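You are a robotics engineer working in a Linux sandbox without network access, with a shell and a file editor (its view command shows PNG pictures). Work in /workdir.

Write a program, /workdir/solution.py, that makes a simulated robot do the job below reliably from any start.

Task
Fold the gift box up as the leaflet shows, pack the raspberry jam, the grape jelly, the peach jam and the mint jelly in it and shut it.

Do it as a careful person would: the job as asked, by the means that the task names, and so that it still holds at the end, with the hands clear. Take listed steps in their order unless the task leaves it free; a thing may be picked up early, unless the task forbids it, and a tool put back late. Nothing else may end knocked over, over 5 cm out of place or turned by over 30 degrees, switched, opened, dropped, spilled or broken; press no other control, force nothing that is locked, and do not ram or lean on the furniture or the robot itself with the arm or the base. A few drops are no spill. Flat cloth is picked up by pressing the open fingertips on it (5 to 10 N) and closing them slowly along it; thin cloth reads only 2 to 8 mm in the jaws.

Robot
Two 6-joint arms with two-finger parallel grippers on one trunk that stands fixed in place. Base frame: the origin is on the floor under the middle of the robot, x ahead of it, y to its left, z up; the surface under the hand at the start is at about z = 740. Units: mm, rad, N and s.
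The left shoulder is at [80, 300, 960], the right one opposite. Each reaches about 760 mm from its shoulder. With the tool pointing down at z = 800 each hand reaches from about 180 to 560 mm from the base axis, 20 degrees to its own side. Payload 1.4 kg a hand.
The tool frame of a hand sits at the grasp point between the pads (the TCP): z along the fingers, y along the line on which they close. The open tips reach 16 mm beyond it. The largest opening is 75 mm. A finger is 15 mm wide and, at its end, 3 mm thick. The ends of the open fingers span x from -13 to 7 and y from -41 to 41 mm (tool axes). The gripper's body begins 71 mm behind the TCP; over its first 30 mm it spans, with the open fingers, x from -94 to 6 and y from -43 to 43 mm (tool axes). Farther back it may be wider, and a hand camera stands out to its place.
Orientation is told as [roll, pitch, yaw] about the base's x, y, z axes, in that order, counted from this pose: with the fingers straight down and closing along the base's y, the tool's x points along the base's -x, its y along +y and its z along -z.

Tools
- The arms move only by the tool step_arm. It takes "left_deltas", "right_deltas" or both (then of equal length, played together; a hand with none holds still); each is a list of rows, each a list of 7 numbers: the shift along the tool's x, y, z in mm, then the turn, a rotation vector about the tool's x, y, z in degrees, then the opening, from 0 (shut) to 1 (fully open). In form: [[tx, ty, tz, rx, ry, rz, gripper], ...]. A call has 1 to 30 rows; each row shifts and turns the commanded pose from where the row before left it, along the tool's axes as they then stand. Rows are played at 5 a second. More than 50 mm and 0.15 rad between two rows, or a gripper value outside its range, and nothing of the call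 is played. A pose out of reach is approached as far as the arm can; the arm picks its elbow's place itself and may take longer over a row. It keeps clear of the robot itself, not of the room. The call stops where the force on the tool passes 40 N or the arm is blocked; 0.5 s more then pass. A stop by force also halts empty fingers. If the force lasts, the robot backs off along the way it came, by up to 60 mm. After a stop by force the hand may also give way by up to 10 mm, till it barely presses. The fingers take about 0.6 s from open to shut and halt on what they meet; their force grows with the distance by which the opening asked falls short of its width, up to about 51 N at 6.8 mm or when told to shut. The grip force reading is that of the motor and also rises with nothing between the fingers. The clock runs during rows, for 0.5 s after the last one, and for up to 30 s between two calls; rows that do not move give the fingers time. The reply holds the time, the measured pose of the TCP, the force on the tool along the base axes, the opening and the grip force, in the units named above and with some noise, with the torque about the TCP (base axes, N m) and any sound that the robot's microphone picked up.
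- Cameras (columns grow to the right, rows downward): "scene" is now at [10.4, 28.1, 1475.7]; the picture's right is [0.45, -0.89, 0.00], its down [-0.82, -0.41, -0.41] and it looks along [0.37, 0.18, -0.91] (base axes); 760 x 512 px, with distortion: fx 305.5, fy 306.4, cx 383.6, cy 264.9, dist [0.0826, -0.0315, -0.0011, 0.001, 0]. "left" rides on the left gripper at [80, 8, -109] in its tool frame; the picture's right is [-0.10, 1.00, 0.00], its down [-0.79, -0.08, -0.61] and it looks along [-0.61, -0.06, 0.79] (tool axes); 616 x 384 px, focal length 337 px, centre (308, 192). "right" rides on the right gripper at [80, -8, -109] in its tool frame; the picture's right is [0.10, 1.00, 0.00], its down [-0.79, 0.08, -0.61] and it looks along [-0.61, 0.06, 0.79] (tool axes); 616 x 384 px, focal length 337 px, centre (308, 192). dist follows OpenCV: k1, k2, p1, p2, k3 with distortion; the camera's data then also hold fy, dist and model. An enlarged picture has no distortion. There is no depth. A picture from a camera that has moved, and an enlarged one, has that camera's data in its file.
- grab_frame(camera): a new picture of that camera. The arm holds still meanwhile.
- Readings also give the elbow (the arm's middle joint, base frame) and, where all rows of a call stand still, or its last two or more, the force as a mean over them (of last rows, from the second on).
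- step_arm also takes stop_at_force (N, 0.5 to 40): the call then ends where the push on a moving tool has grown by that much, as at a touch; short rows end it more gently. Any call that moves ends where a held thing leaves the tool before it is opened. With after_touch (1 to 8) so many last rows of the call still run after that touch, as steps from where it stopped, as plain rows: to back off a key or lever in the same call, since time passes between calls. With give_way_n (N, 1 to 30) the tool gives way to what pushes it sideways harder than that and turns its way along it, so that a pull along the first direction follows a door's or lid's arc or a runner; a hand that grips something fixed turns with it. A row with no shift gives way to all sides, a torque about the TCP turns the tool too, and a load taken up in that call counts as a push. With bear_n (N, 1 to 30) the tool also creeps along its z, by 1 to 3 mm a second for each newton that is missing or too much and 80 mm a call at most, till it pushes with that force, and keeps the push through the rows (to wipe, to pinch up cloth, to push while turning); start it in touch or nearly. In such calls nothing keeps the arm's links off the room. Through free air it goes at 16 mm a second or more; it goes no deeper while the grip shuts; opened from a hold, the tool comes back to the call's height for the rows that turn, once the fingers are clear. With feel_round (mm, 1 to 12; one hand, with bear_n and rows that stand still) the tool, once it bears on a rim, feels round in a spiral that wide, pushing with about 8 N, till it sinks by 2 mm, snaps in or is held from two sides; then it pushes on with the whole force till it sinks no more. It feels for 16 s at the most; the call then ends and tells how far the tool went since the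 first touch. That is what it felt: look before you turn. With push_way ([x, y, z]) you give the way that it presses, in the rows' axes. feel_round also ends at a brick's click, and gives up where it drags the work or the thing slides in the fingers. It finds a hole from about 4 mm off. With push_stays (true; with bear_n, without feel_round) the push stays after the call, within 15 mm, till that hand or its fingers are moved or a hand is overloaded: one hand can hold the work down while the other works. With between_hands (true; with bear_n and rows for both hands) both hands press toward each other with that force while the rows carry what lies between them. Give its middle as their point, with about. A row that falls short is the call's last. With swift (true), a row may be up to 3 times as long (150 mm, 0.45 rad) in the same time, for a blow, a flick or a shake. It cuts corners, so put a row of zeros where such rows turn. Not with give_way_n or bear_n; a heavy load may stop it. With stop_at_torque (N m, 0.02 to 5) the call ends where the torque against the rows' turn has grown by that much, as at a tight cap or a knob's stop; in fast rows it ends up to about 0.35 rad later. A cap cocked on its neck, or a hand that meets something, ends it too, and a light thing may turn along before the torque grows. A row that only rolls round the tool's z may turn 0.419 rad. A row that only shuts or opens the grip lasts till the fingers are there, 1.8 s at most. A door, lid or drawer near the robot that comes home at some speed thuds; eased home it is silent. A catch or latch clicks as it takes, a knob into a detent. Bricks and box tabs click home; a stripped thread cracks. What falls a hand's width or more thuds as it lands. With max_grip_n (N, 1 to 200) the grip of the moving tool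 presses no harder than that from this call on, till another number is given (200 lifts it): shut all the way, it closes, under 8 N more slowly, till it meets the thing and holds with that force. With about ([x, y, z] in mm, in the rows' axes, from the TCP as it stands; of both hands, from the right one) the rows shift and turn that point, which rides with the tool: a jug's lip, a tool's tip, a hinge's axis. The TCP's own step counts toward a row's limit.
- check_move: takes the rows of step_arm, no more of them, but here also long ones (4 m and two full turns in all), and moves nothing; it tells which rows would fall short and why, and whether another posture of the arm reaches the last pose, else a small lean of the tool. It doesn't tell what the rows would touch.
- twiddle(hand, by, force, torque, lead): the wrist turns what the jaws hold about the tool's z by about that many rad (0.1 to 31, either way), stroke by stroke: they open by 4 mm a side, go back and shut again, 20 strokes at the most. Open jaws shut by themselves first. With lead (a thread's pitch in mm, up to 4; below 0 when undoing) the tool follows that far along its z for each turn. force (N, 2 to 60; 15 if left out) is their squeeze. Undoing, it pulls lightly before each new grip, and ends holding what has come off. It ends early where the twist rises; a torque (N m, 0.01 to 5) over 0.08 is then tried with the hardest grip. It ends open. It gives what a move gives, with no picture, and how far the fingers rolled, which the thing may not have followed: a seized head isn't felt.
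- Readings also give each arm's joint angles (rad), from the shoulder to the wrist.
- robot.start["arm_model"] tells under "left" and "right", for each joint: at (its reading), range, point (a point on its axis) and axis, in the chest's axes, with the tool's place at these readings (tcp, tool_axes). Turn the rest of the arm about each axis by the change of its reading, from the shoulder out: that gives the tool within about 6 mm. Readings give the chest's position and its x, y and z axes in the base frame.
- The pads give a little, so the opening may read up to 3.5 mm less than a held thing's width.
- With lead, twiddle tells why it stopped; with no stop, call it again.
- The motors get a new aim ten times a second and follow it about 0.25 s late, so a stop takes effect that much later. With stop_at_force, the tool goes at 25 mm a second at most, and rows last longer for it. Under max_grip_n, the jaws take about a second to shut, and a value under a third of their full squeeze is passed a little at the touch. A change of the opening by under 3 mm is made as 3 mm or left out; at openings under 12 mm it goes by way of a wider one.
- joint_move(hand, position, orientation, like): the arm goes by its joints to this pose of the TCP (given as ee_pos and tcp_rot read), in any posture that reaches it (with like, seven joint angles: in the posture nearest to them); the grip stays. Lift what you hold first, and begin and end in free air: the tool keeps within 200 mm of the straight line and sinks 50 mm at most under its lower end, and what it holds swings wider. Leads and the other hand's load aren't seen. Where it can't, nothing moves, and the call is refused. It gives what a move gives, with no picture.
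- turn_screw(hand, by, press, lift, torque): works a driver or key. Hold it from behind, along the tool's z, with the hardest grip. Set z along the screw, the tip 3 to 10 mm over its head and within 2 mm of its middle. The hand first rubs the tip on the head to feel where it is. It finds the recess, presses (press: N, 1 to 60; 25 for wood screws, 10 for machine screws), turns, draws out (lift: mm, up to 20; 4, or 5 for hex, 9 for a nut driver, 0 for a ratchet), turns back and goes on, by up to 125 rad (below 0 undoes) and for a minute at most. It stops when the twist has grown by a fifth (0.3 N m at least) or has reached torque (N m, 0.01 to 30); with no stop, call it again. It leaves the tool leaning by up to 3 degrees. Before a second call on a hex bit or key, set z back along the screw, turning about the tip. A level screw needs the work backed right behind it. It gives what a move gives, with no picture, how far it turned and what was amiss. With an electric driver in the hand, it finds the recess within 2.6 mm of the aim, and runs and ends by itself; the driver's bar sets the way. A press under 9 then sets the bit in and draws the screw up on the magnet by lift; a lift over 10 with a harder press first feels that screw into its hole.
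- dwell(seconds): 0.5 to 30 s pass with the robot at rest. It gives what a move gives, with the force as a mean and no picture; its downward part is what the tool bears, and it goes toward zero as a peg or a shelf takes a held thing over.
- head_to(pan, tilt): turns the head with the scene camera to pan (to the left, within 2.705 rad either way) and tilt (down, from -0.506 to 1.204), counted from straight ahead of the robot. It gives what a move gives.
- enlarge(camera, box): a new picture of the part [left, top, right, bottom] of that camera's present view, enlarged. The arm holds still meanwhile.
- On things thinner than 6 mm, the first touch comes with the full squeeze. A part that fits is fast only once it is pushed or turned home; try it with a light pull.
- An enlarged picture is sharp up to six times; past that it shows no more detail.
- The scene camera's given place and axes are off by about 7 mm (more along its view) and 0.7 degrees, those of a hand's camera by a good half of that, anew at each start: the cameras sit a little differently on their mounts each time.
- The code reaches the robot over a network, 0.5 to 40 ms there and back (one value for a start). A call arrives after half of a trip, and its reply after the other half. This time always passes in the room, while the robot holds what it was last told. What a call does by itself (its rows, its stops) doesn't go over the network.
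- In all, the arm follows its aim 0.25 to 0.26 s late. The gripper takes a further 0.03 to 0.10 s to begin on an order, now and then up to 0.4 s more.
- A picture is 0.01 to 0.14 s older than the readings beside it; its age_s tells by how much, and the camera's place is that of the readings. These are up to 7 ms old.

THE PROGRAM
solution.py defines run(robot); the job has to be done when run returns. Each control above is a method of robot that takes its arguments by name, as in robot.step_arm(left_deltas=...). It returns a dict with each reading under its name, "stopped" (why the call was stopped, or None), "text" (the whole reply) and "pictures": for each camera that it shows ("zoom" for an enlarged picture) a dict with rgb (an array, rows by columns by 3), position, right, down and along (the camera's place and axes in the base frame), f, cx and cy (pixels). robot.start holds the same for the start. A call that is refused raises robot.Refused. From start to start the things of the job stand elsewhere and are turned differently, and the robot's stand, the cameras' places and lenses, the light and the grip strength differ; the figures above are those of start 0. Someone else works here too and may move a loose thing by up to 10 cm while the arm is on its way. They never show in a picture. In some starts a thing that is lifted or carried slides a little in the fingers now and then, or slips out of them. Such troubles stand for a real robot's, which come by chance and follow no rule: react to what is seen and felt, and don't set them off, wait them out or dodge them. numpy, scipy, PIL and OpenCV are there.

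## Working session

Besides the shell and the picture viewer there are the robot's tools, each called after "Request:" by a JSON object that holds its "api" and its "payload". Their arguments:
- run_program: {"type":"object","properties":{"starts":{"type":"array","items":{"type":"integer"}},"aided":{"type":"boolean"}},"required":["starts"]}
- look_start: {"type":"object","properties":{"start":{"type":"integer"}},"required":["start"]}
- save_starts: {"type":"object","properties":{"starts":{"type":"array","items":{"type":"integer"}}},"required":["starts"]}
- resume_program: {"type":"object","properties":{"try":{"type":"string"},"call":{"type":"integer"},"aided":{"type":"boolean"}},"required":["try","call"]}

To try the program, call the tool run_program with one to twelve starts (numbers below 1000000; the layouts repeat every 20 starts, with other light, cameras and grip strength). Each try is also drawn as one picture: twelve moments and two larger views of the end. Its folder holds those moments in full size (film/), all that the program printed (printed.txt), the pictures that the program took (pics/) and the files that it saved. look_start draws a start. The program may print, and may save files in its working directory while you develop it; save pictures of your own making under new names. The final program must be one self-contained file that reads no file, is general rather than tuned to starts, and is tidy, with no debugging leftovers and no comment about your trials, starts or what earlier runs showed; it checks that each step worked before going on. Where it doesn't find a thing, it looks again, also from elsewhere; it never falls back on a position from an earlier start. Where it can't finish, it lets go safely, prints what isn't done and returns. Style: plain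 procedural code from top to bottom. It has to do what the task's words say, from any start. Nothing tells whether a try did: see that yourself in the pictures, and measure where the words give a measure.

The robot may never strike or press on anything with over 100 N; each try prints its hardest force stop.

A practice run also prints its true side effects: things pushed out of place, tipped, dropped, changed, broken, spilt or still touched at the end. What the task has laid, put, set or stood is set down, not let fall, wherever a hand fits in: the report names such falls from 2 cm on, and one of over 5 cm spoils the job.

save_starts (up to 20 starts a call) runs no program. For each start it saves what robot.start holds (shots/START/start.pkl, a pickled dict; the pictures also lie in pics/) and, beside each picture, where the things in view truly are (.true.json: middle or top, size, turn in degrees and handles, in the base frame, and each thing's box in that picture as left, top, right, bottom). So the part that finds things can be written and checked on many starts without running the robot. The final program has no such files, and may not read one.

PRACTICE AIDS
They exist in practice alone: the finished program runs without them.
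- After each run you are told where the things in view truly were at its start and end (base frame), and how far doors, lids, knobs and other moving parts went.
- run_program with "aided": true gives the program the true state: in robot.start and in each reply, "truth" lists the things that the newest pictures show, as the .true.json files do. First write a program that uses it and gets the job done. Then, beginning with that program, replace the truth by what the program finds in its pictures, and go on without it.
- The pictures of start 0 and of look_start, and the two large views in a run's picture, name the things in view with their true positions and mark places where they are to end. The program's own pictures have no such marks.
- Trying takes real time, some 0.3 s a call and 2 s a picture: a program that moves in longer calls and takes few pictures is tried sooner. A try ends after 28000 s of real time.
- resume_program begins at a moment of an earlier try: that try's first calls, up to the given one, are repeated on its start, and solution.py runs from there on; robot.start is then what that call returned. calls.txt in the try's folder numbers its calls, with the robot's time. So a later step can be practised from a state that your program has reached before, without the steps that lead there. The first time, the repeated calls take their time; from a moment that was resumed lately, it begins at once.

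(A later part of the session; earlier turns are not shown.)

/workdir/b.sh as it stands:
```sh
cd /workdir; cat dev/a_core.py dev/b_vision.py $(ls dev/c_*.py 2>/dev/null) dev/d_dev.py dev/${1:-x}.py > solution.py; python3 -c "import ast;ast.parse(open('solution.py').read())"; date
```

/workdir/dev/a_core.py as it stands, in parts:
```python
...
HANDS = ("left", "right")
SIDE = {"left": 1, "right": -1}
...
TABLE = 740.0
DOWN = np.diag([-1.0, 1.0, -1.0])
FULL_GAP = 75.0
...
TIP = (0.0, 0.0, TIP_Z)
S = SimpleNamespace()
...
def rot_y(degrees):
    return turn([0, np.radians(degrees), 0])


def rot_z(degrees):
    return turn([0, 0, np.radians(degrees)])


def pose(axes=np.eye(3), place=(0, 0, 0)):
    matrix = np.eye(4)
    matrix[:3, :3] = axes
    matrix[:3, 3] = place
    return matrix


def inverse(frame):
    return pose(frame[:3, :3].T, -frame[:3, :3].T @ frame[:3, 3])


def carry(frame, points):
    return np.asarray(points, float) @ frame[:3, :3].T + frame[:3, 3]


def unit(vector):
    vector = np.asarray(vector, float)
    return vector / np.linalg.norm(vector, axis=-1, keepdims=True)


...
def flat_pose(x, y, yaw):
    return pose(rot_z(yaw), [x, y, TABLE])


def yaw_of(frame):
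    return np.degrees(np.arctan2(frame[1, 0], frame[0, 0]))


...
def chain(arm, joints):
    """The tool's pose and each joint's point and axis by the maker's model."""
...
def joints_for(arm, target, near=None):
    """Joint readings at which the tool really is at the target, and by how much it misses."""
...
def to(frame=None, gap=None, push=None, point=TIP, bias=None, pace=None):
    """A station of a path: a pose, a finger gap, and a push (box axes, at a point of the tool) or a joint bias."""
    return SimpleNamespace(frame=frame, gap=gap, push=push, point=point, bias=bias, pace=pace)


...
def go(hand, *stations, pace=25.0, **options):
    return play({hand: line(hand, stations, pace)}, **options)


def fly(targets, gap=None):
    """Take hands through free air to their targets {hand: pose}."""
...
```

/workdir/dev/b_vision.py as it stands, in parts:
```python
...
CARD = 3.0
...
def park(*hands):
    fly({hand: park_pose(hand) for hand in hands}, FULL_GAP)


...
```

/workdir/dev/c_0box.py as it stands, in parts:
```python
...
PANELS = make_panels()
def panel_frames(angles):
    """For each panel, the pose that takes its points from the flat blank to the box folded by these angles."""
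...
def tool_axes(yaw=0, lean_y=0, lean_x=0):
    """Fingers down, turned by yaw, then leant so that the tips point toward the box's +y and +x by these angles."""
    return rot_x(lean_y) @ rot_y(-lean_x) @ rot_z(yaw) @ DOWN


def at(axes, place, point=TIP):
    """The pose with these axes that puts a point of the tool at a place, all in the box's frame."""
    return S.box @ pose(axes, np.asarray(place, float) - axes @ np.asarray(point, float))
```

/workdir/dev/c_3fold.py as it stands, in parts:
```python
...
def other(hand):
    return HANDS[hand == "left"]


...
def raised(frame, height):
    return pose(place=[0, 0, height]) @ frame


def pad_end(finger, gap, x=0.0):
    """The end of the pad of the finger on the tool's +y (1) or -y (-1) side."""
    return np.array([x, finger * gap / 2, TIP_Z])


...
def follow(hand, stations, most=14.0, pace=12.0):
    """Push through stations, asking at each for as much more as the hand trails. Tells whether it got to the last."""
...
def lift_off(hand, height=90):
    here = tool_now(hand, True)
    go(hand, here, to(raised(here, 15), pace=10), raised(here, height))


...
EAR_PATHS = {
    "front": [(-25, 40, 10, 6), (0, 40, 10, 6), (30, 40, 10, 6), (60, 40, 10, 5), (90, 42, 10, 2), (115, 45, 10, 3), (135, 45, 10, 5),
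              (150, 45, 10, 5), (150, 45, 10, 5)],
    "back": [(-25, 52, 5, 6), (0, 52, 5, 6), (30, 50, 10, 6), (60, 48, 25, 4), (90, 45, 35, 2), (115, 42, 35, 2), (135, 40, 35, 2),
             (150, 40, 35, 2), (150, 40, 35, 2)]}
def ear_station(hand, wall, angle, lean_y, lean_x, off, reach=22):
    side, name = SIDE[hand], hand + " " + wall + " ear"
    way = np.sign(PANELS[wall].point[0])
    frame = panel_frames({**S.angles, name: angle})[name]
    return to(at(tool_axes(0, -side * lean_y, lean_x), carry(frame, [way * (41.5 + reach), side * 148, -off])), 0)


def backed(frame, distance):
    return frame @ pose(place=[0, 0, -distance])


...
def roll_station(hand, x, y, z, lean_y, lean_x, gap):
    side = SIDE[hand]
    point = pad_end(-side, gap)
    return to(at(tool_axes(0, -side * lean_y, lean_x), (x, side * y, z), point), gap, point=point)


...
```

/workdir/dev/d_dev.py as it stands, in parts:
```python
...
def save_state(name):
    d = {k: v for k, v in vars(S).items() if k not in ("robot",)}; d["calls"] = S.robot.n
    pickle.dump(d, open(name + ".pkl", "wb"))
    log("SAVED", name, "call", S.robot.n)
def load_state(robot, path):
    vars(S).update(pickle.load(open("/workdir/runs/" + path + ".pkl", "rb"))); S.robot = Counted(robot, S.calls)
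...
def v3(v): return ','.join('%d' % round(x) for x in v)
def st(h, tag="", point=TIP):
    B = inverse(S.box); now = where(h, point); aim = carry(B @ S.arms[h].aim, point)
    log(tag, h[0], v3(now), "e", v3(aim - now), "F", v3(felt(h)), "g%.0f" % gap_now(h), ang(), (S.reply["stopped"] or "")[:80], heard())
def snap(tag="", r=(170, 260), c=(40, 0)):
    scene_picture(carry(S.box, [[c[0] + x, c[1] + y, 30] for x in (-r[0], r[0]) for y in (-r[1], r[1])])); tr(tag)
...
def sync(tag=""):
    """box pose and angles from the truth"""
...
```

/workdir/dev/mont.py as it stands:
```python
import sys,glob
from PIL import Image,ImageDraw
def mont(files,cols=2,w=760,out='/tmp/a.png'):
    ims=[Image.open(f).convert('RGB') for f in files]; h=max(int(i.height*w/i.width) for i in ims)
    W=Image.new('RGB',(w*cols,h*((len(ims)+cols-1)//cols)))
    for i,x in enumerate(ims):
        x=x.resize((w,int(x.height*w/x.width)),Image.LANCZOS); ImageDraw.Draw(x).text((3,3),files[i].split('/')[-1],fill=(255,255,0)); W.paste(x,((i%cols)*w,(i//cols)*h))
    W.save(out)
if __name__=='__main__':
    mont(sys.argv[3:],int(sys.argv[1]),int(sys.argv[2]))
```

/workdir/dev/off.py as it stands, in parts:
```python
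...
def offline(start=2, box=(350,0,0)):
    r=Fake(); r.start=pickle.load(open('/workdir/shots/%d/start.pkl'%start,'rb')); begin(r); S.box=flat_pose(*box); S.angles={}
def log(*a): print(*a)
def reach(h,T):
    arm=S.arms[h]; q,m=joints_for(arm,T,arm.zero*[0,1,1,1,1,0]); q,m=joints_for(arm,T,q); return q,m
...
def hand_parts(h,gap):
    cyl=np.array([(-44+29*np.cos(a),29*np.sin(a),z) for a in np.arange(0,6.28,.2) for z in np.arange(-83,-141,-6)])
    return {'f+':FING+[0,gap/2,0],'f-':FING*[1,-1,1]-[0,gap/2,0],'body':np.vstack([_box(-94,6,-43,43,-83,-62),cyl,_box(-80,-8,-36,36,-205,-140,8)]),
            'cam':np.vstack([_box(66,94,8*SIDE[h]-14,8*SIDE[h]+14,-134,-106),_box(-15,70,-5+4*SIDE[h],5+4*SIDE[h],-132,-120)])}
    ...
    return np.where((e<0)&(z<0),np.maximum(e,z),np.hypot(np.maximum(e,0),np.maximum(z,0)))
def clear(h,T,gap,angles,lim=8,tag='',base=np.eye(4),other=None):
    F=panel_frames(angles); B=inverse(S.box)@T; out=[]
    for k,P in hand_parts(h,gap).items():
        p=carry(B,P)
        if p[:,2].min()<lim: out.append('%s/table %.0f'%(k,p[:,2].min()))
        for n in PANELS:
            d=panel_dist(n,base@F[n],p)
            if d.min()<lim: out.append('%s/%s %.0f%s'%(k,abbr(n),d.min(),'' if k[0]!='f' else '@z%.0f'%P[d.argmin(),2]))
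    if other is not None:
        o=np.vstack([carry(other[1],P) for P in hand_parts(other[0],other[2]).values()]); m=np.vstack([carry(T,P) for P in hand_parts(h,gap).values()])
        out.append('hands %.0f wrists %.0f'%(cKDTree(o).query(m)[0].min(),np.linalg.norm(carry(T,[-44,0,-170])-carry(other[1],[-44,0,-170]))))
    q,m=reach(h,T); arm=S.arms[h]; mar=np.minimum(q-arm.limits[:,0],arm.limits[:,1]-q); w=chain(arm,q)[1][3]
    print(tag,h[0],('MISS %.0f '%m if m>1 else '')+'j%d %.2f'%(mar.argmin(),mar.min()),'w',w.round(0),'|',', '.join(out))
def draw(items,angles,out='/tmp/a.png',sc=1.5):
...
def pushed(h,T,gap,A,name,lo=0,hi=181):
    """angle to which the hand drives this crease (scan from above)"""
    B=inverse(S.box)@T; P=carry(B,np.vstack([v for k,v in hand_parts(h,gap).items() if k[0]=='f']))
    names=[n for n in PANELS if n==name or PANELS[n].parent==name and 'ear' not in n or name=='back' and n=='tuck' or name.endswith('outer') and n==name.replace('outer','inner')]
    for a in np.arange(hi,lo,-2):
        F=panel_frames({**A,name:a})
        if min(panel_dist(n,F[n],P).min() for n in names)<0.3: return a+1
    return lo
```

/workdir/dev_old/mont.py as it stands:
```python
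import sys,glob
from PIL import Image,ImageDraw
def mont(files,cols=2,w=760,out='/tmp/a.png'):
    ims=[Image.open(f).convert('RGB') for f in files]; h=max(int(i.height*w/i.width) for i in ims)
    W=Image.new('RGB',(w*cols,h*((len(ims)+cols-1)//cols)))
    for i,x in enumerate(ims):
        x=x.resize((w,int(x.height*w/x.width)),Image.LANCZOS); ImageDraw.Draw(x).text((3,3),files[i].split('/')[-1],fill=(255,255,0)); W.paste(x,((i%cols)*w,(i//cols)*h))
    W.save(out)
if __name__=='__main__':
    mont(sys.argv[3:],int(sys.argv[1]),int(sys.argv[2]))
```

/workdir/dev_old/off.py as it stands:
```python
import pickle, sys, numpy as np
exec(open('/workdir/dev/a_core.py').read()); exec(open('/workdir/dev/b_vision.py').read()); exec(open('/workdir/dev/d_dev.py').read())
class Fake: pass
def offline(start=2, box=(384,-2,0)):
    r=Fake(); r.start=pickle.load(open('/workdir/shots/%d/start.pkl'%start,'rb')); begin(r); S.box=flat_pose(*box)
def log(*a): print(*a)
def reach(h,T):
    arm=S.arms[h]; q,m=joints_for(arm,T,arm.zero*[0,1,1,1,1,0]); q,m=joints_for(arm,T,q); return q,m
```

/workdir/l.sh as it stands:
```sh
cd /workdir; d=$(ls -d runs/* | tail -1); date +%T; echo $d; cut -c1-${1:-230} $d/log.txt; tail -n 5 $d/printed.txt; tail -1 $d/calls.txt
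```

```bash
cd /workdir; sh l.sh 200
```

```text
15:48:59
runs/036_start2
 301.5 slid TRUTH ([396.0, -1.0, 741.0], -90.0, 0) back=64 front=70 RBE=89 RFE=89 RI=98 RO=89 RT=81
 312.1  f l -58,146,19 e 2,2,1 F -3,1,0 g0 LFE=26  
 313.0  f l -43,148,25 e 1,0,0 F -2,0,1 g0 LFE=38  
 313.9  f l -29,140,30 e 0,0,0 F -2,1,1 g0 LFE=60  
 314.9  f l -21,125,31 e -2,-1,1 F -1,2,1 g0 LFE=90  
 315.6  f l -20,112,31 e -3,0,0 F -1,1,1 g0 LFE=118  
 316.3  f l -24,104,32 e -3,1,-1 F 1,2,1 g0 LFE=137  
 317.1  f l -29,98,31 e -1,1,-2 F 3,0,-1 g0 LFE=156  
 317.8  f l -31,98,29 e 0,1,-1 F 0,1,1 g0   
 317.8 ear over TRUTH ([397.0, -3.0, 741.0], -90.0, 0) 
 324.6 front TRUTH ([397.0, -3.0, 741.0], -90.0, 0) LFE=90
 329.0  f l 63,146,17 e -6,2,1 F 4,0,-2 g0 LBE=12  
 329.9  f l 48,150,23 e -3,-2,1 F 3,0,-2 g0 back=68 LBE=28  
 331.1  f l 34,141,30 e -2,-3,1 F 2,2,-1 g0 LBE=59  
 332.0  f l 22,124,32 e 5,0,2 F 1,2,-2 g0 LBE=96  
 332.9  f l 25,112,32 e 2,-1,1 F 0,1,0 g0 LBE=115  
 333.6  f l 29,101,30 e 2,2,1 F -2,0,0 g0 LBE=137  
 334.3  f l 34,97,29 e 1,0,0 F -2,2,1 g0 LBE=153  
 335.1  f l 36,97,29 e 0,1,0 F -1,1,1 g0 LBE=156  
 335.1 ear over TRUTH ([397.0, -4.0, 741.0], -90.0, 0) 
 341.8 back TRUTH ([397.0, -4.0, 741.0], -90.0, 0) 
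 347.0 ears TRUTH ([398.0, -3.0, 741.0], -90.0, 0) 
 347.0 SAVED s8 call 250
 354.4 grip r -46,-36,16 e 0,0,-1 F 0,0,-1 g2   
 357.5 under TRUTH ([396.0, -13.0, 747.0], -90.0, 2) LO=2
 357.5 under l 5,243,5 e -5,-3,-1 F 2,4,-1 g0   
 359.7 hold r -37,-35,17 e -4,-1,-1 F 2,0,3 g2 front=88 LI=5 LO=8 LT=5  
 360.9  f l 1,236,30 e -1,0,0 F 1,1,-1 g0 LI=7 LO=14 LT=8  
 362.2  f l -2,220,65 e 2,0,2 F -1,0,-1 g0 LO=29  
 363.5  f l 0,193,97 e 0,-1,-1 F 0,0,0 g0 LO=50  
 364.9  f l 1,154,116 e -1,1,-1 F 2,1,0 g0 LO=71  
 366.0  f l 0,123,119 e 0,-1,0 F 1,1,-1 g66 LBE=89 LO=88  
 367.6  f l 9,93,110 e 1,-1,1 F 0,1,0 g69 LI=14 LO=90 LT=29  
 368.5  f l 13,73,95 e -1,1,-3 F -2,1,2 g69 LT=54  
 369.4  f l 13,67,70 e -1,1,0 F -1,2,1 g64 LT=79  
 369.4 roll TRUTH ([401.0, -6.0, 741.0], -90.0, 0) 
 370.9  f l 12,70,54 e 0,0,1 F -1,1,1 g58 LI=11 LT=97  
 372.1  f l 13,74,43 e -1,1,-2 F -1,1,2 g53 LI=23 LT=100  
 372.9  f l 13,82,29 e -1,2,-2 F 0,-1,2 g43 LI=42  
 373.6  f l 12,93,18 e 0,0,0 F -1,1,2 g33 LI=56  
 373.6 roll TRUTH ([401.0, -7.0, 741.0], -90.0, 0) 
 373.6 SAVED s6 call 272
 374.9 pinch l 13,98,21 e -1,0,-4 F 0,0,1 g26 LI=84 LO=89 LT=79  
 374.9 0.3
 376.4 pinch l 14,104,21 e -2,0,-4 F 0,0,2 g20 LI=89  
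 376.4 1.4
 377.6 pinch l 14,111,20 e -2,-1,-3 F 0,0,0 g14 LI=107 LT=70  
 377.6 0.2
 378.9 pinch l 15,115,21 e -3,-1,-4 F 1,0,1 g9 LI=110  
 378.9 8.4
 380.6 off l -38,116,93 e -2,2,-2 F 2,0,0 g30   
 385.5 rolled TRUTH ([400.0, -7.0, 741.0], -90.0, 0) 
 385.5 roll TRUTH ([400.0, -7.0, 741.0], -90.0, 0) 
 385.5 SAVED s9 call 281
 396.0 behind TRUTH ([400.0, -7.0, 742.0], -90.0, 0) LI=109
 397.6  f r 103,-62,155 e -2,2,0 F 2,1,0 g0 back=77  
 398.5  f r 78,-60,162 e 1,0,0 F 2,1,0 g0 back=87  
 399.4  f r 64,-60,165 e -1,0,0 F 3,0,-2 g0 back=89  
 400.5  f r 60,-64,166 e -15,4,0 F 4,0,-1 g0   the left forearm leant on something, up to 7 N
 401.4  f r 55,-66,169 e -28,6,-3 F 16,-3,-2 g0 lid=2  the left forearm leant on something, up to 20 N
 403.9 back r 101,-203,157 e 0,3,-1 F -2,2,0 g0   the left forearm leant on something, up to 20 N
 408.8 end TRUTH ([400.0, -9.0, 741.0], -91.0, 0) 
 408.8 roll TRUTH ([400.0, -9.0, 741.0], -91.0, 0) 
 408.8 SAVED s10 call 297
297 408.9 s enlarge
```

```bash
cd /workdir; python3 - <<'PYEOF'
exec(open('dev/off.py').read())
offline(2,(400,0,0))
for h in HANDS:
    arm=S.arms[h]
    for T in (at(tool_axes(),(0,0,20)), at(tool_axes(-90*SIDE[h],-20*SIDE[h]),(-41.5,30*SIDE[h],15))):
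        q,m=reach(h,T); tool,p,a=chain(arm,q); print(h,q.round(2)); print(np.c_[carry(inverse(S.box),p),carry(inverse(tool),p),a*10].round(0))
    break
PYEOF
python3 dev/mont.py 2 700 runs/036_start2/film/09* $(ls runs/036_start2/pics/*zoom.png | tail -3)
```

```text
left [0.7 1.  1.1 1.  1.6 0.7]
[[-340.  300.  179.  342.  301. -146.    0.    0.  -10.]
 [-324.  288.  220.  325.  289. -187.    6.    8.    0.]
 [-146.  148.  356.  145.  148. -319.    6.    8.   -0.]
 [  44.   -0.  283.  -44.    0. -240.    6.    8.    0.]
 [  77.  -25.  210.  -75.  -24. -166.    8.   -6.    0.]
 [  46.   -2.  174.  -44.   -0. -131.   -0.    0.   10.]]
left [ 0.7  0.6  1.9  0.4  1.3 -0.8]
[[-340.  300.  179.  198. -301. -234.    0.    0.  -10.]
 [-325.  287.  220.  172. -285. -268.    6.    8.    0.]
 [-206.  188.  434.    4. -163. -431.    6.    8.    0.]
 [ -54.   61.  278.  -59.  -13. -238.    6.    8.    0.]
 [ -10.   25.  216.  -70.   30. -166.    7.   -6.    2.]
 [ -39.   37.  173.  -44.   -0. -131.   -0.    4.    9.]]
```

View /tmp/a.png

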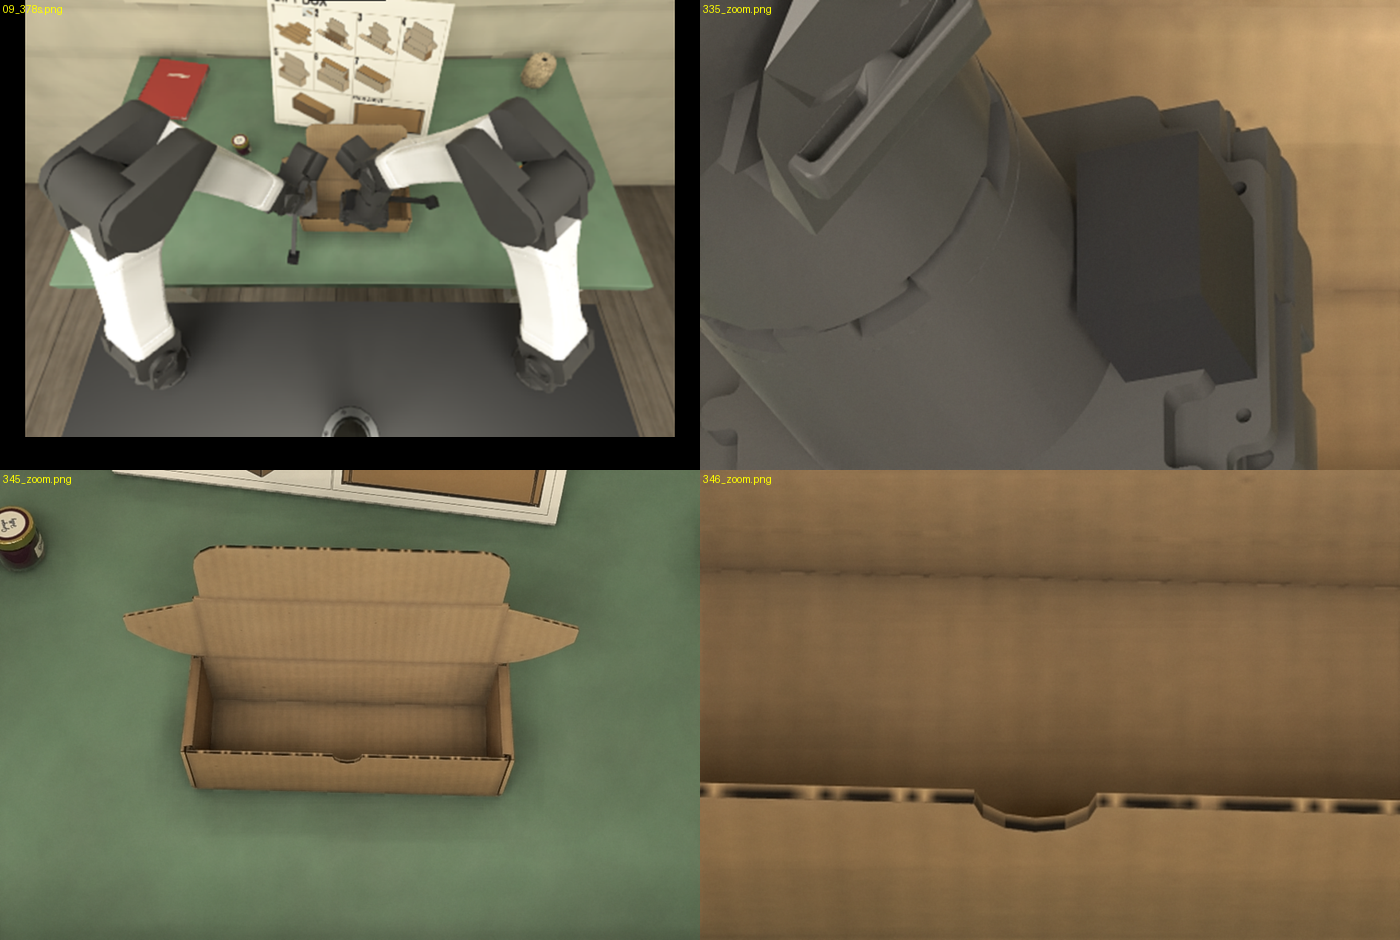

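```bash
cd /workdir; python3 - <<'PYEOF'
s=open('dev/off.py').read()
s=s.replace('''def clear(h,T,gap,angles,lim=8,tag='',base=np.eye(4),other=None):
    F=panel_frames(angles); B=inverse(S.box)@T; out=[]
    for k,P in hand_parts(h,gap).items():''','''def _cyl(p,a,t0,t1,r):
    u=unit(np.cross(a,[.3,.5,.8])); v=np.cross(a,u)
    return np.array([p+a*t+rr*(u*np.cos(f)+v*np.sin(f)) for t in np.linspace(t0,t1,max(3,int((t1-t0)/10))) for f in np.arange(0,6.28,.3) for rr in ((r,r/2,0) if t in (t0,t1) else (r,))])
def arm_parts(h,T):
    q,m=reach(h,T); tool,p,a=chain(S.arms[h],q); I=inverse(tool)
    d=np.linalg.norm(p[2]-p[3])
    return {'wrist':carry(I,np.vstack([_cyl(p[4],a[4],-68,34,32),_cyl(p[3],a[3],-35,35,36)])),'fore':carry(I,_cyl(p[3],(p[2]-p[3])/d,0,d,35))}
def all_parts(h,T,gap):
    P=hand_parts(h,gap); P['body']=P['body'][P['body'][:,2]>-141]; return {**P,**arm_parts(h,T)}
def clear(h,T,gap,angles,lim=8,tag='',base=np.eye(4),other=None):
    F=panel_frames(angles); B=inverse(S.box)@T; out=[]
    for k,P in all_parts(h,T,gap).items():''')
s=s.replace('''o=np.vstack([carry(other[1],P) for P in hand_parts(other[0],other[2]).values()]); m=np.vstack([carry(T,P) for P in hand_parts(h,gap).values()])
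        out.append('hands %.0f wrists %.0f'%(cKDTree(o).query(m)[0].min(),np.linalg.norm(carry(T,[-44,0,-170])-carry(other[1],[-44,0,-170]))))''','''o=np.vstack([carry(other[1],P) for P in all_parts(*other).values()]); m=np.vstack([carry(T,P) for P in all_parts(h,T,gap).values()])
        out.append('hands %.0f'%(cKDTree(o).query(m)[0].min()))''')
s=s.replace("'' if k[0]!='f' else","'' if k[:2] not in ('f+','f-') else").replace("if k[0]=='f']))","if k in ('f+','f-')]))")
s=s.replace("""'w',w.round(0),'|'""","""'q2 %.2f'%q[2],'w',w.round(0),'|'""")
open('dev/off.py','w').write(s)
PYEOF
cat > dev/c_5lid.py <<'EOF'


# ---------------------------------------------------------------- the lid

BUILT = {"front": 90, "back": 90, **{hand + " " + part: 90 for hand in HANDS
                                     for part in ("front ear", "back ear", "outer", "top", "inner")}}


def tuck_grip(hand, lid, tuck, lean=35, y=25):
    """The pose that holds the tuck flap by its faces, with the lid and the flap at these angles."""
    side = SIDE[hand]
    frame = panel_frames({"back": 90, "lid": lid, "tuck": tuck})["tuck"]
    return at(rot_y(-lid - tuck) @ tool_axes(-90 * side, -lean * side), carry(frame, [185.8 + 14, side * y, CARD / 2]))


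def wing_station(hand, angle, lid=0, lean=65, out=38):
    side, name = SIDE[hand], hand + " wing"
    frame = panel_frames({"back": 90, "lid": lid, name: angle})[name]
    return to(at(tool_axes(-90 * side, -lean * side), carry(frame, [106.2 + 43, side * (112 + out), -3])), 0)
EOF
python3 - <<'PYEOF'
exec(open('/workdir/dev/off.py').read())
for bx in (395,350):
  offline(2,(bx,0,0)); print('box',bx)
  A={**BUILT,'left wing':90,'right wing':90}
  for lean in (20,40):
    for l,t in ((0,0),(6,50),(6,96),(42,58)):
        clear('left',tuck_grip('left',l,t,lean),3,{**A,'lid':l,'tuck':t},lim=10,tag='lean%d %d %d'%(lean,l,t))
  H=('left',tuck_grip('left',0,0,35),3)
  for a in (-15,45,90,130,163):
    clear('right',wing_station('right',a).frame,0,{**BUILT,'right wing':a},tag='wing %d'%a,other=H)
  for y in (75,25): clear('left',at(tool_axes(0,0,35),(6,y,30)),47,BUILT,tag='pack')
PYEOF
```

```text
box 395
lean20 0 0 l j3 0.43 q2 1.14 w [ 423.   55. 1165.] | f+/tuck -0@z16, f-/tuck 0@z16
lean20 6 50 l j2 0.72 q2 2.33 w [ 225.   92. 1043.] | f+/tuck -0@z16, f-/tuck 0@z16
lean20 6 96 l MISS 216 j3 0.02 q2 2.66 w [153. 164. 850.] | f+/tuck 0@z16, f-/lid 10@z16, f-/tuck -0@z16
lean20 42 58 l MISS 248 j3 0.02 q2 2.82 w [115. 190. 859.] | f+/tuck -0@z16, f-/tuck 0@z16
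lean40 0 0 l j3 0.79 q2 1.50 w [ 413.  121. 1142.] | f+/tuck -0@z16, f-/tuck 0@z16
lean40 6 50 l j2 0.52 q2 2.53 w [ 229.  152. 1021.] | f+/lid 9@z16, f+/tuck 0@z16, f-/lid 9@z16, f-/tuck -0@z16
lean40 6 96 l MISS 309 j3 0.02 q2 3.03 w [123. 237. 902.] | f+/lid 9@z16, f+/tuck 0@z16, f-/lid 8@z16, f-/tuck -0@z16
lean40 42 58 l MISS 348 j3 0.02 q2 3.03 w [105. 241. 888.] | f+/lid 9@z16, f+/tuck 0@z8, f-/lid 9@z16, f-/tuck -0@z16
wing -15 r j4 0.40 q2 1.74 w [ 449. -294. 1044.] | f+/RW -1@z-2, f-/RW -1@z-2, hands 168
wing 45 r j4 0.40 q2 1.95 w [ 409. -289. 1044.] | f+/RW -1@z16, f-/RW 1@z16, hands 163
wing 90 r j4 0.41 q2 2.07 w [ 383. -265. 1042.] | f+/RW 0@z16, f-/RW 0@z16, hands 139
wing 130 r j4 0.43 q2 2.07 w [ 380. -242. 1039.] | f+/RW 1@z16, f-/RW -1@z16, hands 116
wing 163 r j4 0.44 q2 2.00 w [ 393. -230. 1038.] | f+/RW 2@z16, f-/lid 1@z-30, f-/tuck -1@z-36, f-/RW -0@z16, hands 103
pack l j2 0.93 q2 2.12 w [ 306.   97. 1013.] | f+/lid -1@z-52, f+/tuck 4@z-60, f+/LFE 7@z-34, f+/LW -0@z-52, f+/LT 3@z-36, f+/LI 2@z-34, f-/lid -1@z-52, f-/tuck 4@z-60, body/lid 3, body/tuck 2, body/LW 8
pack l j2 1.11 q2 1.94 w [ 310.   47. 1015.] | f+/lid -1@z-52, f+/tuck 4@z-60, f-/lid -1@z-52, f-/tuck 4@z-60, body/lid 3, body/tuck 2
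box 350
lean20 0 0 l j3 0.55 q2 1.40 w [ 378.   56. 1164.] | f+/tuck -0@z16, f-/tuck 0@z16
lean20 6 50 l j2 0.62 q2 2.43 w [ 187.   95. 1045.] | f+/tuck -0@z16, f-/tuck 0@z16
lean20 6 96 l MISS 264 j3 0.02 q2 2.89 w [110. 200. 874.] | f+/tuck 0@z16, f-/lid 10@z16, f-/tuck -0@z16
lean20 42 58 l MISS 279 j3 0.02 q2 2.96 w [ 87. 215. 877.] | f+/tuck -0@z16, f-/tuck 0@z16
lean40 0 0 l j3 0.90 q2 1.73 w [ 367.  123. 1141.] | f+/tuck -0@z16, f-/tuck 0@z16
lean40 6 50 l j2 0.40 q2 2.66 w [ 189.  157. 1021.] | f+/lid 9@z16, f+/tuck 0@z16, f-/lid 9@z16, f-/tuck -0@z16
lean40 6 96 l MISS 343 j3 0.02 q2 3.03 w [107. 238. 891.] | f+/lid 9@z16, f+/tuck 0@z16, f-/lid 8@z16, f-/tuck -0@z16
lean40 42 58 l MISS 468 j2 0.02 q2 3.04 w [ 66. 288. 871.] | f+/lid 9@z16, f+/tuck 0@z8, f-/lid 9@z16, f-/tuck -0@z16
wing -15 r j4 0.40 q2 1.97 w [ 404. -294. 1044.] | f+/RW -1@z-2, f-/RW -1@z-2, hands 168
wing 45 r j4 0.40 q2 2.17 w [ 363. -289. 1043.] | f+/RW -1@z16, f-/RW 1@z16, hands 163
wing 90 r j4 0.41 q2 2.28 w [ 336. -265. 1040.] | f+/RW 0@z16, f-/RW 0@z16, hands 139
wing 130 r j4 0.44 q2 2.29 w [ 332. -243. 1037.] | f+/RW 1@z16, f-/RW -1@z16, hands 116
wing 163 r j4 0.45 q2 2.22 w [ 345. -231. 1035.] | f+/RW 2@z16, f-/lid 1@z-30, f-/tuck -1@z-36, f-/RW -0@z16, hands 103
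pack l j2 0.79 q2 2.27 w [ 265.   97. 1014.] | f+/lid -1@z-52, f+/tuck 4@z-60, f+/LFE 7@z-34, f+/LW -0@z-52, f+/LT 3@z-36, f+/LI 2@z-34, f-/lid -1@z-52, f-/tuck 4@z-60, body/lid 3, body/tuck 2, body/LW 8
pack l j2 0.97 q2 2.08 w [ 269.   47. 1016.] | f+/lid -1@z-52, f+/tuck 4@z-60, f-/lid -1@z-52, f-/tuck 4@z-60, body/lid 3, body/tuck 2
```

```bash
cd /workdir; python3 - <<'PYEOF'
exec(open('/workdir/dev/off.py').read())
A={**BUILT,'left wing':90,'right wing':90}
def tg(hand,lid,tuck,lean,y,d):
    side = SIDE[hand]
    frame = panel_frames({"back": 90, "lid": lid, "tuck": tuck})["tuck"]
    return at(rot_y(-lid - tuck) @ tool_axes(-90 * side, -lean * side), carry(frame, [185.8 + d, side * y, CARD / 2]))
np.set_printoptions(precision=2)
for box in ((395,0,0),(395,-80,0),(440,0,0),(395,0,-25)):
  offline(2,box); print('box',box)
  for lean,y,d in ((50,60,18),(65,70,22),(80,72,28),(90,72,30)):
    out=[]
    for l,t in ((0,0),(6,70),(6,100),(42,58)):
        q,m=reach('left',tg('left',l,t,lean,y,d)); arm=S.arms['left']; mar=np.minimum(q-arm.limits[:,0],arm.limits[:,1]-q); w=chain(arm,q)[1][3]
        out.append('%s j%d %.2f q2 %.2f r%3.0f'%('MISS' if m>1 else '    ',mar.argmin(),mar.min(),q[2],np.hypot(w[0]-60,w[1]-300)))
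    print(lean,' | '.join(out))
offline(2,(340,0,0)); S.angles={'front':81}
for k in (1,2,3):
    q,m=reach('right',ear_station('right','front',*EAR_PATHS['front'][k-1]).frame); w=chain(S.arms['right'],q)[1]; print(q,w[3],w[4],np.hypot(w[3][0]-60,w[3][1]+300))
offline(2,(394,0,0)); S.angles={'front':70}
q,m=reach('right',backed(ear_station('right','front',*EAR_PATHS['front'][0]).frame,100)); w=chain(S.arms['right'],q)[1]; print(q,w[3],w[4],np.hypot(w[3][0]-60,w[3][1]+300))
print(S.arms['right'].points)
PYEOF
```

```text
box (395, 0, 0)
50      j4 0.72 q2 1.67 r371 | MISS j3 0.02 q2 2.79 r169 | MISS j3 0.02 q2 3.03 r 69 | MISS j1 0.02 q2 2.80 r  5
65      j4 0.45 q2 1.83 r355 | MISS j3 0.02 q2 2.77 r174 | MISS j3 0.02 q2 3.03 r 83 | MISS j2 0.02 q2 3.04 r 36
80      j4 0.19 q2 2.01 r334 | MISS j3 0.02 q2 2.65 r201 | MISS j2 0.02 q2 3.03 r 47 | MISS j3 0.02 q2 3.03 r 35
90      j4 0.09 q2 2.20 r307 | MISS j3 0.02 q2 2.54 r224 | MISS j2 0.02 q2 0.05 r498 | MISS j3 0.02 q2 2.72 r102
box (395, -80, 0)
50      j4 0.80 q2 1.56 r393 |      j3 0.10 q2 2.58 r221 | MISS j3 0.02 q2 3.00 r 97 | MISS j3 0.02 q2 3.03 r 85
65      j4 0.55 q2 1.81 r363 | MISS j3 0.02 q2 2.61 r213 | MISS j3 0.02 q2 2.89 r120 | MISS j3 0.02 q2 3.03 r 85
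80      j4 0.35 q2 2.03 r336 | MISS j3 0.02 q2 2.54 r228 | MISS j2 0.01 q2 0.04 r500 | MISS j2 0.02 q2 3.04 r 23
90      j4 0.29 q2 2.12 r325 | MISS j3 0.02 q2 2.44 r248 | MISS j1 0.02 q2 0.05 r498 | MISS j2 0.02 q2 3.03 r 35
box (440, 0, 0)
50      j4 0.71 q2 1.41 r416 |      j3 0.08 q2 2.63 r209 | MISS j3 0.02 q2 3.03 r 87 | MISS j3 0.02 q2 3.03 r 77
65      j4 0.44 q2 1.57 r401 |      j3 0.06 q2 2.58 r219 | MISS j3 0.02 q2 2.81 r136 | MISS j3 0.02 q2 3.03 r 84
80      j4 0.18 q2 1.77 r382 |      j3 0.07 q2 2.46 r246 | MISS j1 0.02 q2 0.05 r498 | MISS j1 0.02 q2 0.05 r498
90      j4 0.07 q2 1.99 r352 | MISS j3 0.02 q2 2.34 r272 | MISS j4 0.02 q2 2.02 r253 | MISS j4 0.02 q2 2.39 r166
box (395, 0, -25)
50      j3 0.07 q2 0.86 r480 |      j3 0.32 q2 2.53 r233 | MISS j3 0.02 q2 2.93 r107 | MISS j3 0.02 q2 3.03 r 82
65 MISS j3 0.02 q2 0.62 r505 |      j4 0.16 q2 2.33 r279 | MISS j4 0.02 q2 1.82 r235 | MISS j3 0.02 q2 0.25 r480
80 MISS j5 0.02 q2 0.45 r529 | MISS j5 0.02 q2 1.38 r455 | MISS j3 0.02 q2 0.88 r495 | MISS j3 0.02 q2 0.05 r498
90 MISS j5 0.02 q2 0.10 r535 | MISS j3 0.02 q2 0.80 r516 | MISS j3 0.02 q2 0.52 r528 | MISS j3 0.02 q2 1.26 r460
[ 0.16  0.35  2.64 -0.21  0.93  0.34] [ 264.67 -266.36  974.5 ] [ 327.01 -256.22  919.35] 207.4168179883776
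[ 0.13  0.37  2.59 -0.15  0.92  0.31] [ 277.11 -271.21  976.93] [ 338.53 -263.17  920.42] 219.0139265205724
[ 0.12  0.39  2.52 -0.11  0.92  0.3 ] [ 292.34 -270.99  979.62] [ 353.54 -263.45  922.81] 234.14578030810475
[-0.1   0.18  2.37  0.43  0.86  0.02] [ 312.27 -324.85 1050.34] [ 362.83 -329.93  983.66] 253.48590311627098
[[  60.  -300.   919.1]
 [  77.3 -289.9  960. ]
 [ 135.4 -255.9 1215.3]
 [ 352.  -129.3 1242.2]
 [ 386.4 -109.3 1168.4]
 [ 352.3 -129.  1132.9]]
```

```bash
cd /workdir; cat > dev/c_2jars.py <<'EOF'


# ---------------------------------------------------------------- jars

JAR_HEIGHT = 42.0
JAR_WIDTH = 43.0
PACK_LEAN = 40


def ease(hand, frame):
    """How far (rad) the arm stays from its limits at this pose; negative where it can't get there."""
    arm = S.arms[hand]
    joints, miss = joints_for(arm, frame, arm.zero * [0, 1, 1, 1, 1, 0])
    return min(np.min(joints - arm.limits[:, 0]), np.min(arm.limits[:, 1] - joints), 2.45 - joints[2]) - miss / 10


def jar_grip(place, yaw, lean, height=29):
    """The pose that holds a jar standing at a place of the table."""
    axes = tool_axes(0, 0, lean)
    return flat_pose(place[0], place[1], yaw) @ pose(axes, [lean / 10, 0, height] - axes @ TIP)


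def pick_jar(hand, place, lean):
    grips = [jar_grip(place, yaw, lean) for yaw in range(-90, 91, 15)]
    grip = max(grips, key=lambda grip: min(ease(hand, grip), ease(hand, raised(grip, 80)), 0.4) - 0.001 * abs(yaw_of(grip @ pose(DOWN))))
    fly({hand: raised(grip, 80)}, FULL_GAP)
    go(hand, raised(grip, 30), to(raised(grip, -2), pace=15))
    go(hand, to(gap=0), max_grip_n=25); st(hand, "jar")
    go(hand, raised(grip, 85), pace=35)


def pack_jar(hand, y):
    axes = tool_axes(0, 0, PACK_LEAN)
    fly({hand: at(axes, (-70, y * 0.5 + SIDE[hand] * 90, 115))})
    go(hand, at(axes, (-30, y, 112)), at(axes, (-6, y, 108)), at(axes, (4, y, 76)), to(at(axes, (8, y, 29)), pace=10)); st(hand, "set")
    go(hand, to(gap=47), to(), max_grip_n=200); st(hand, "open")
    go(hand, to(at(axes, (4, y, 60)), pace=12), at(axes, (-20, y, 100)), at(axes, (-70, y * 0.5 + SIDE[hand] * 90, 115)))
EOF
cat > dev/c_5lid.py <<'EOF'


# ---------------------------------------------------------------- the lid

BUILT = {"front": 90, "back": 90, **{hand + " " + part: 90 for hand in HANDS
                                     for part in ("front ear", "back ear", "outer", "top", "inner")}}


def on_lid(name, lid, tuck, reach, y=0, off=0):
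    """A point of the lid or the tuck flap, so far from its crease and so far off its outer face."""
    return carry(panel_frames({"back": 90, "lid": lid, "tuck": tuck})[name], [PANELS[name].point[0] + reach, y, -off])


def tuck_grip(hand, lid, tuck, lean=25, y=0, reach=16):
    """The pose that holds the tuck flap by its faces, with the lid and the flap at these angles."""
    side = SIDE[hand]
    return at(rot_y(-lid - tuck) @ tool_axes(-90 * side, -lean * side), on_lid("tuck", lid, tuck, reach, side * y, -CARD / 2))


def hold_tuck(hand):
    grip = tuck_grip(hand, 0, 0)
    here = S.arms[hand].aim
    go(hand, raised(here, max(0, TABLE + 240 - here[2, 3])), pace=40)
    fly({hand: backed(grip, 70)}, 50)
    go(hand, to(grip, pace=15), to(gap=0), max_grip_n=200)
    go(hand, to(grip, push=[0, 0, -8])); st(hand, "tuck held")


def wing_station(hand, angle, toward=0, out=38):
    side, name = SIDE[hand], hand + " wing"
    frame = panel_frames({"back": 90, name: angle})[name]
    axes = rot_z(side * toward) @ tool_axes(-90 * side, -65 * side)
    return to(at(axes, carry(frame, [106.2 + 43, side * (112 + out), -3])), 0)


WING_PATH = [(-25, 0), (5, 0), (35, 0), (65, 0), (95, 5), (125, 10), (148, 14), (163, 14), (163, 14)]


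def fold_wing(hand):
    first = wing_station(hand, *WING_PATH[0]).frame
    fly({hand: backed(first, 70)}, 0)
    go(hand, first)
    follow(hand, [wing_station(hand, *step) for step in WING_PATH[1:]])
    S.robot.dwell(seconds=3)
    go(hand, *[wing_station(hand, *step) for step in WING_PATH[-3:2:-1]], pace=15)
    go(hand, backed(wing_station(hand, *WING_PATH[3]).frame, 90))


def fold_tuck(hand):
    side = SIDE[hand]
    for tuck in (20, 40, 56):
        go(hand, to(tuck_grip(hand, 3, tuck), push=[0, 0, -6], bias=None), pace=12); st(hand, "rot")
    S.robot.dwell(seconds=2)
    go(hand, tuck_grip(hand, 2, 35), to(gap=FULL_GAP)); snap("bent", (60, 130), (20, 0)); save_state("s13")
    axes, palm = rot_y(-28) @ tool_axes(-90 * side), np.array([-44, 0, -71.0])
    def station(tuck, slide):
        point = palm + [0, -side * slide, 0]
        return to(at(axes, on_lid("tuck", 4, tuck, 59, 0), point), point=point)
    go(hand, backed(station(30, 0).frame, 45), backed(station(30, 0).frame, 8))
    follow(hand, [station(tuck, 0) for tuck in (35, 50, 65, 80, 95, 108, 114)], most=25); snap("palm", (60, 130), (20, 0))
    S.robot.dwell(seconds=3)
    go(hand, station(90, 0), station(62, 0), pace=15)
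    go(hand, backed(station(62, 0).frame, 40), raised(backed(station(62, 0).frame, 40), 60))


def shut_station(hand, lid, tuck, reach, tilt, slack=0):
    """The front fingertip on the tuck flap and the other behind the lid."""
    side = SIDE[hand]
    axes = rot_y(-tilt) @ tool_axes(-90 * side)
    tip, across = on_lid("tuck", lid, tuck, reach), rot_y(-tilt)[:, 0]
    normal = rot_y(-lid)[:, 0]
    gap = min((on_lid("lid", lid, tuck, 0) - tip) @ normal / (across @ normal) + slack, FULL_GAP)
    return to(at(axes, tip, pad_end(-side, gap)), gap, point=pad_end(-side, gap))


def shut_lid(hand):
    side = SIDE[hand]
    first = shut_station(hand, 3, 60, 40, 0, 20)
    fly({hand: raised(first.frame, 40)}, first.gap)
    go(hand, first)
    follow(hand, [shut_station(hand, *step) for step in ((5, 80, 40, 0, 12), (6, 100, 40, 0, 5), (8, 117, 40, 0), (20, 117, 38, 4),
                                                         (32, 117, 36, 10), (42, 117, 33, 18), (50, 117, 31, 25), (57, 117, 30, 30))], most=30)
    snap("in", (60, 130), (0, 0)); save_state("s15")
    def station(lid, tilt):
        point = pad_end(side, FULL_GAP)
        return to(at(rot_y(-tilt) @ tool_axes(-90 * side), on_lid("lid", lid, 90, 55), point), FULL_GAP, point=point)
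    follow(hand, [station(*step) for step in ((59, 25), (68, 20), (78, 15), (86, 15), (91, 15), (93, 15))], most=25)
    snap("down", (60, 130), (0, 0)); save_state("s16")
    S.robot.dwell(seconds=2)
    lift_off(hand)
EOF
cat > dev/x.py <<'EOF'
def run(robot):
    load_state(robot, "036_start2/s10"); S.angles.update(BUILT)
    hand = "left"
    def rs(gap, z, **k): 
        s = roll_station(hand, 8, 120 - max(gap, 10) / 2, z, 0, 40, max(gap, 10)); s.gap = gap; vars(s).update(k); return s
    fly({hand: raised(backed(rs(30, 22).frame, 70), 20)}, 30); snap("", (60, 70), (0, 120))
    go(hand, backed(rs(30, 22).frame, 70), rs(30, 22)); go(hand, rs(6, 22), max_grip_n=200); st(hand, "pinch"); log(S.reply["left_grip_force"])
    for f in (15, 30):
        go(hand, rs(6, 22, push=[0, 0, -f])); st(hand, "push")
    go(hand, rs(30, 22), backed(rs(30, 22).frame, 90)); st(hand, "off")
    park(*HANDS); sync("seated"); save_state("s11")
    for hand, place, y in (("left", (502, 373), 75), ("left", (597, 288), 26), ("right", (500, -422), -75), ("right", (593, -352), -24)):
        pick_jar(hand, place, PACK_LEAN); pack_jar(hand, y)
        if abs(y) < 50: park(hand); sync("packed"); log([(x["name"][:5], v3(carry(inverse(S.box), x["centre"]))) for x in S.reply["truth"] if x["name"][-3:] in ("jam", "lly")])
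    snap("", (60, 130), (0, 0)); save_state("s12")
EOF
sh b.sh; python3 - <<'PYEOF'
exec(open('/workdir/dev/off.py').read())
offline(2,(400,-9,0))
A={**BUILT,'left wing':90,'right wing':90}
h='left'; side=1
for l,t in ((0,0),(3,56),(2,35)): clear(h,tuck_grip(h,l,t),3,{**A,'lid':l,'tuck':t},tag='grip %d'%t)
clear(h,backed(tuck_grip(h,0,0),70),50,A,tag='above')
axes, palm = rot_y(-28) @ tool_axes(-90 * side), np.array([-44, 0, -71.0])
for t in (30,65,114): clear(h,at(axes, on_lid("tuck", 4, t, 59, 0), palm),75,{**A,'lid':4,'tuck':t},tag='palm %d'%t)
for s in ((3,60,40,0,20),(8,117,40,0),(32,117,36,10),(57,117,30,30)):
    k=shut_station(h,*s); clear(h,k.frame,k.gap,{**A,'lid':s[0],'tuck':s[1]},tag='shut %s gap %.0f'%(s,k.gap))
for a in ((148,14),(163,14)): clear('right',wing_station('right',*a).frame,0,{**BUILT,'right wing':a[0]},tag='wing %d'%a[0],other=(h,tuck_grip(h,0,0),3))
for p in ((-6,75,108),(4,75,76),(8,75,29),(8,26,29)): clear('left',at(tool_axes(0,0,40),p),47,BUILT,tag='pack')
PYEOF
```

```text
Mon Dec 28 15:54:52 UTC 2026
grip 0 l j3 0.47 q2 1.06 w [ 424.   40. 1163.] | f+/tuck -0@z16, f-/tuck 0@z16
grip 56 l j2 0.76 q2 2.29 w [ 228.   78. 1029.] | f+/tuck -0@z16, f-/tuck 0@z14
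grip 35 l j2 1.09 q2 1.96 w [ 284.   65. 1104.] | f+/tuck 0@z16, f-/tuck -0@z16
above l j3 0.23 q2 0.88 w [ 424.   69. 1227.] | 
palm 30 l j3 0.93 q2 1.56 w [ 342.   10. 1094.] | body/tuck -0
palm 65 l j3 1.04 q2 1.70 w [ 321.    9. 1067.] | f+/lid -1@z-24, f+/tuck -0@z-26, body/tuck -1
palm 114 l j4 1.18 q2 1.75 w [ 323.    9. 1018.] | f+/lid -1@z-22, f+/tuck 6@z-62, f-/front -1@z-28, body/tuck 1
shut (3, 60, 40, 0, 20) gap 55 l MISS 27 j3 0.02 q2 0.22 w [ 417.  -41. 1165.] | f-/tuck -1@z16
shut (8, 117, 40, 0) gap 38 l j3 0.08 q2 0.61 w [ 415.  -52. 1127.] | f+/lid -0@z16, f+/tuck 4@z-4, f-/tuck 0@z16
shut (32, 117, 36, 10) gap 37 l j3 0.50 q2 1.17 w [ 360.  -46. 1106.] | f+/lid -0@z16, f-/tuck -0@z16
shut (57, 117, 30, 30) gap 32 l j3 1.00 q2 1.64 w [ 281.  -35. 1062.] | f+/lid -0@z16, f-/tuck 0@z16
wing 148 r j4 0.58 q2 2.29 w [ 334. -243. 1023.] | f+/RW 1@z16, f-/RW -1@z16, hands 67
wing 163 r j4 0.58 q2 2.25 w [ 342. -239. 1023.] | f+/RW 2@z16, f-/tuck 3@z-42, f-/RW -1@z16, hands 62
pack l j2 0.96 q2 2.09 w [ 283.   92. 1083.] | 
pack l j2 0.94 q2 2.11 w [ 292.   91. 1050.] | 
pack l j2 0.90 q2 2.15 w [ 296.   91. 1003.] | f+/front 7@z-44, f+/lid 7@z-52, f+/LFE 5@z-38, f+/LW 7@z-52, f+/LO 7@z-42, f+/LT 1@z-40, f+/LI 1@z-38, f-/front 7@z-44, f-/lid 7@z-52
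pack l j4 1.05 q2 1.97 w [ 300.   43. 1005.] | f+/front 7@z-44, f+/lid 7@z-52, f-/front 7@z-44, f-/lid 7@z-52
```

Request:
{"api": "resume_program", "payload": {"try": "036_start2", "call": 297, "aided": true}}

```text
start 2: the program ran to its end; ended at 493 s after 52 calls; force stops 1, the hardest at 40 N; side effects: none; picture: runs/037_start2/film.png
truly, at the start (base frame, mm): gift box middle [384.0, -2.0, 741.0], turned -88.0 degrees; raspberry jam middle [479.0, 220.0, 761.0], turned -178.0 degrees; gift box inside top [388.0, -2.0, 743.0], turned -88.0 degrees; grape jelly middle [597.0, 288.0, 761.0], turned 22.0 degrees; peach jam middle [460.0, -335.0, 761.0], turned -1.0 degrees; mint jelly middle [593.0, -352.0, 761.0], turned -43.0 degrees; gift box left outer wall middle [379.0, 154.0, 741.0], turned to -0.0 degrees (shut 90.0, open 0.0); gift box left wall top middle [378.0, 190.0, 741.0], turned to -0.0 degrees (shut 90.0, open 0.0); gift box left front ear middle [308.0, 133.0, 741.0], turned to -0.0 degrees (shut 90.0, open 0.0); gift box left inner wall middle [377.0, 224.0, 741.0], turned to -0.0 degrees (shut 90.0, open 0.0); gift box left back ear middle [452.0, 138.0, 741.0], turned to 0.0 degrees (shut 90.0, open 0.0); gift box right front ear middle [316.0, -142.0, 741.0], turned to -0.0 degrees (shut 90.0, open 0.0); gift box left lid wing middle [525.0, 137.0, 741.0], turned to 0.0 degrees (shut 90.0, open 0.0); gift box front wall middle [310.0, -4.0, 741.0], turned to -0.0 degrees (shut 90.0, open 0.0); gift box right outer wall middle [388.0, -158.0, 741.0], turned to -0.0 degrees (shut 90.0, open 0.0); gift box right wall top middle [389.0, -194.0, 741.0], turned to -0.0 degrees (shut 90.0, open 0.0)
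truly, at the end (base frame, mm): gift box middle [429.0, 69.0, 783.0], turned -77.0 degrees; raspberry jam middle [567.0, 435.0, 761.0], turned -178.0 degrees; gift box inside top [431.0, 70.0, 779.0], turned -77.0 degrees; grape jelly middle [356.0, 109.0, 761.0], turned 22.0 degrees; peach jam middle [408.0, -4.0, 761.0], turned -22.0 degrees; mint jelly middle [410.0, 49.0, 761.0], turned -41.0 degrees; gift box left front ear middle [433.0, 193.0, 808.0], turned to 89.3 degrees (shut 90.0, open 0.0); gift box left outer wall middle [434.0, 197.0, 783.0], turned to 89.7 degrees (shut 90.0, open 0.0); gift box left inner wall middle [438.0, 191.0, 783.0], turned to 101.4 degrees (shut 90.0, open 0.0); gift box left back ear middle [433.0, 193.0, 759.0], turned to 89.3 degrees (shut 90.0, open 0.0); gift box front wall middle [461.0, 76.0, 825.0], turned to 88.5 degrees (shut 90.0, open 0.0); gift box left lid wing middle [501.0, 224.0, 742.0], turned to 0.7 degrees (shut 90.0, open 0.0); gift box back wall middle [461.0, 76.0, 741.0], turned to 89.9 degrees (shut 90.0, open 0.0); gift box lid middle [532.0, 92.0, 742.0], turned to 0.3 degrees (shut 90.0, open 0.0); gift box right front ear middle [485.0, -41.0, 808.0], turned to 89.3 degrees (shut 90.0, open 0.0); gift box right inner wall middle [488.0, -37.0, 783.0], turned to 98.0 degrees (shut 90.0, open 0.0)
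truly, parts that move: gift box left outer wall turns from 90 (shut) to 0 (open) degrees: -0 at the start, -0 to 90.4 on the way, 89.7 at the end; gift box left wall top turns from 90 (shut) to 0 (open) degrees: -0 at the start, -0 to 99.9 on the way, 77.8 at the end; gift box left front ear turns from 90 (shut) to 0 (open) degrees: -0 at the start, -0 to 157 on the way, 89.3 at the end; gift box left inner wall turns from 90 (shut) to 0 (open) degrees: -0 at the start, -0 to 110.7 on the way, 101.4 at the end; gift box left back ear turns from 90 (shut) to 0 (open) degrees: 0 at the start, -0.7 to 156 on the way, 89.3 at the end; gift box right front ear turns from 90 (shut) to 0 (open) degrees: -0 at the start, -0 to 89.3 on the way, 89.3 at the end; gift box left lid wing turns from 90 (shut) to 0 (open) degrees: 0 at the start, -1.4 to 0.7 on the way, 0.7 at the end; gift box front wall turns from 90 (shut) to 0 (open) degrees: -0 at the start, -0 to 89.8 on the way, 88.5 at the end
```

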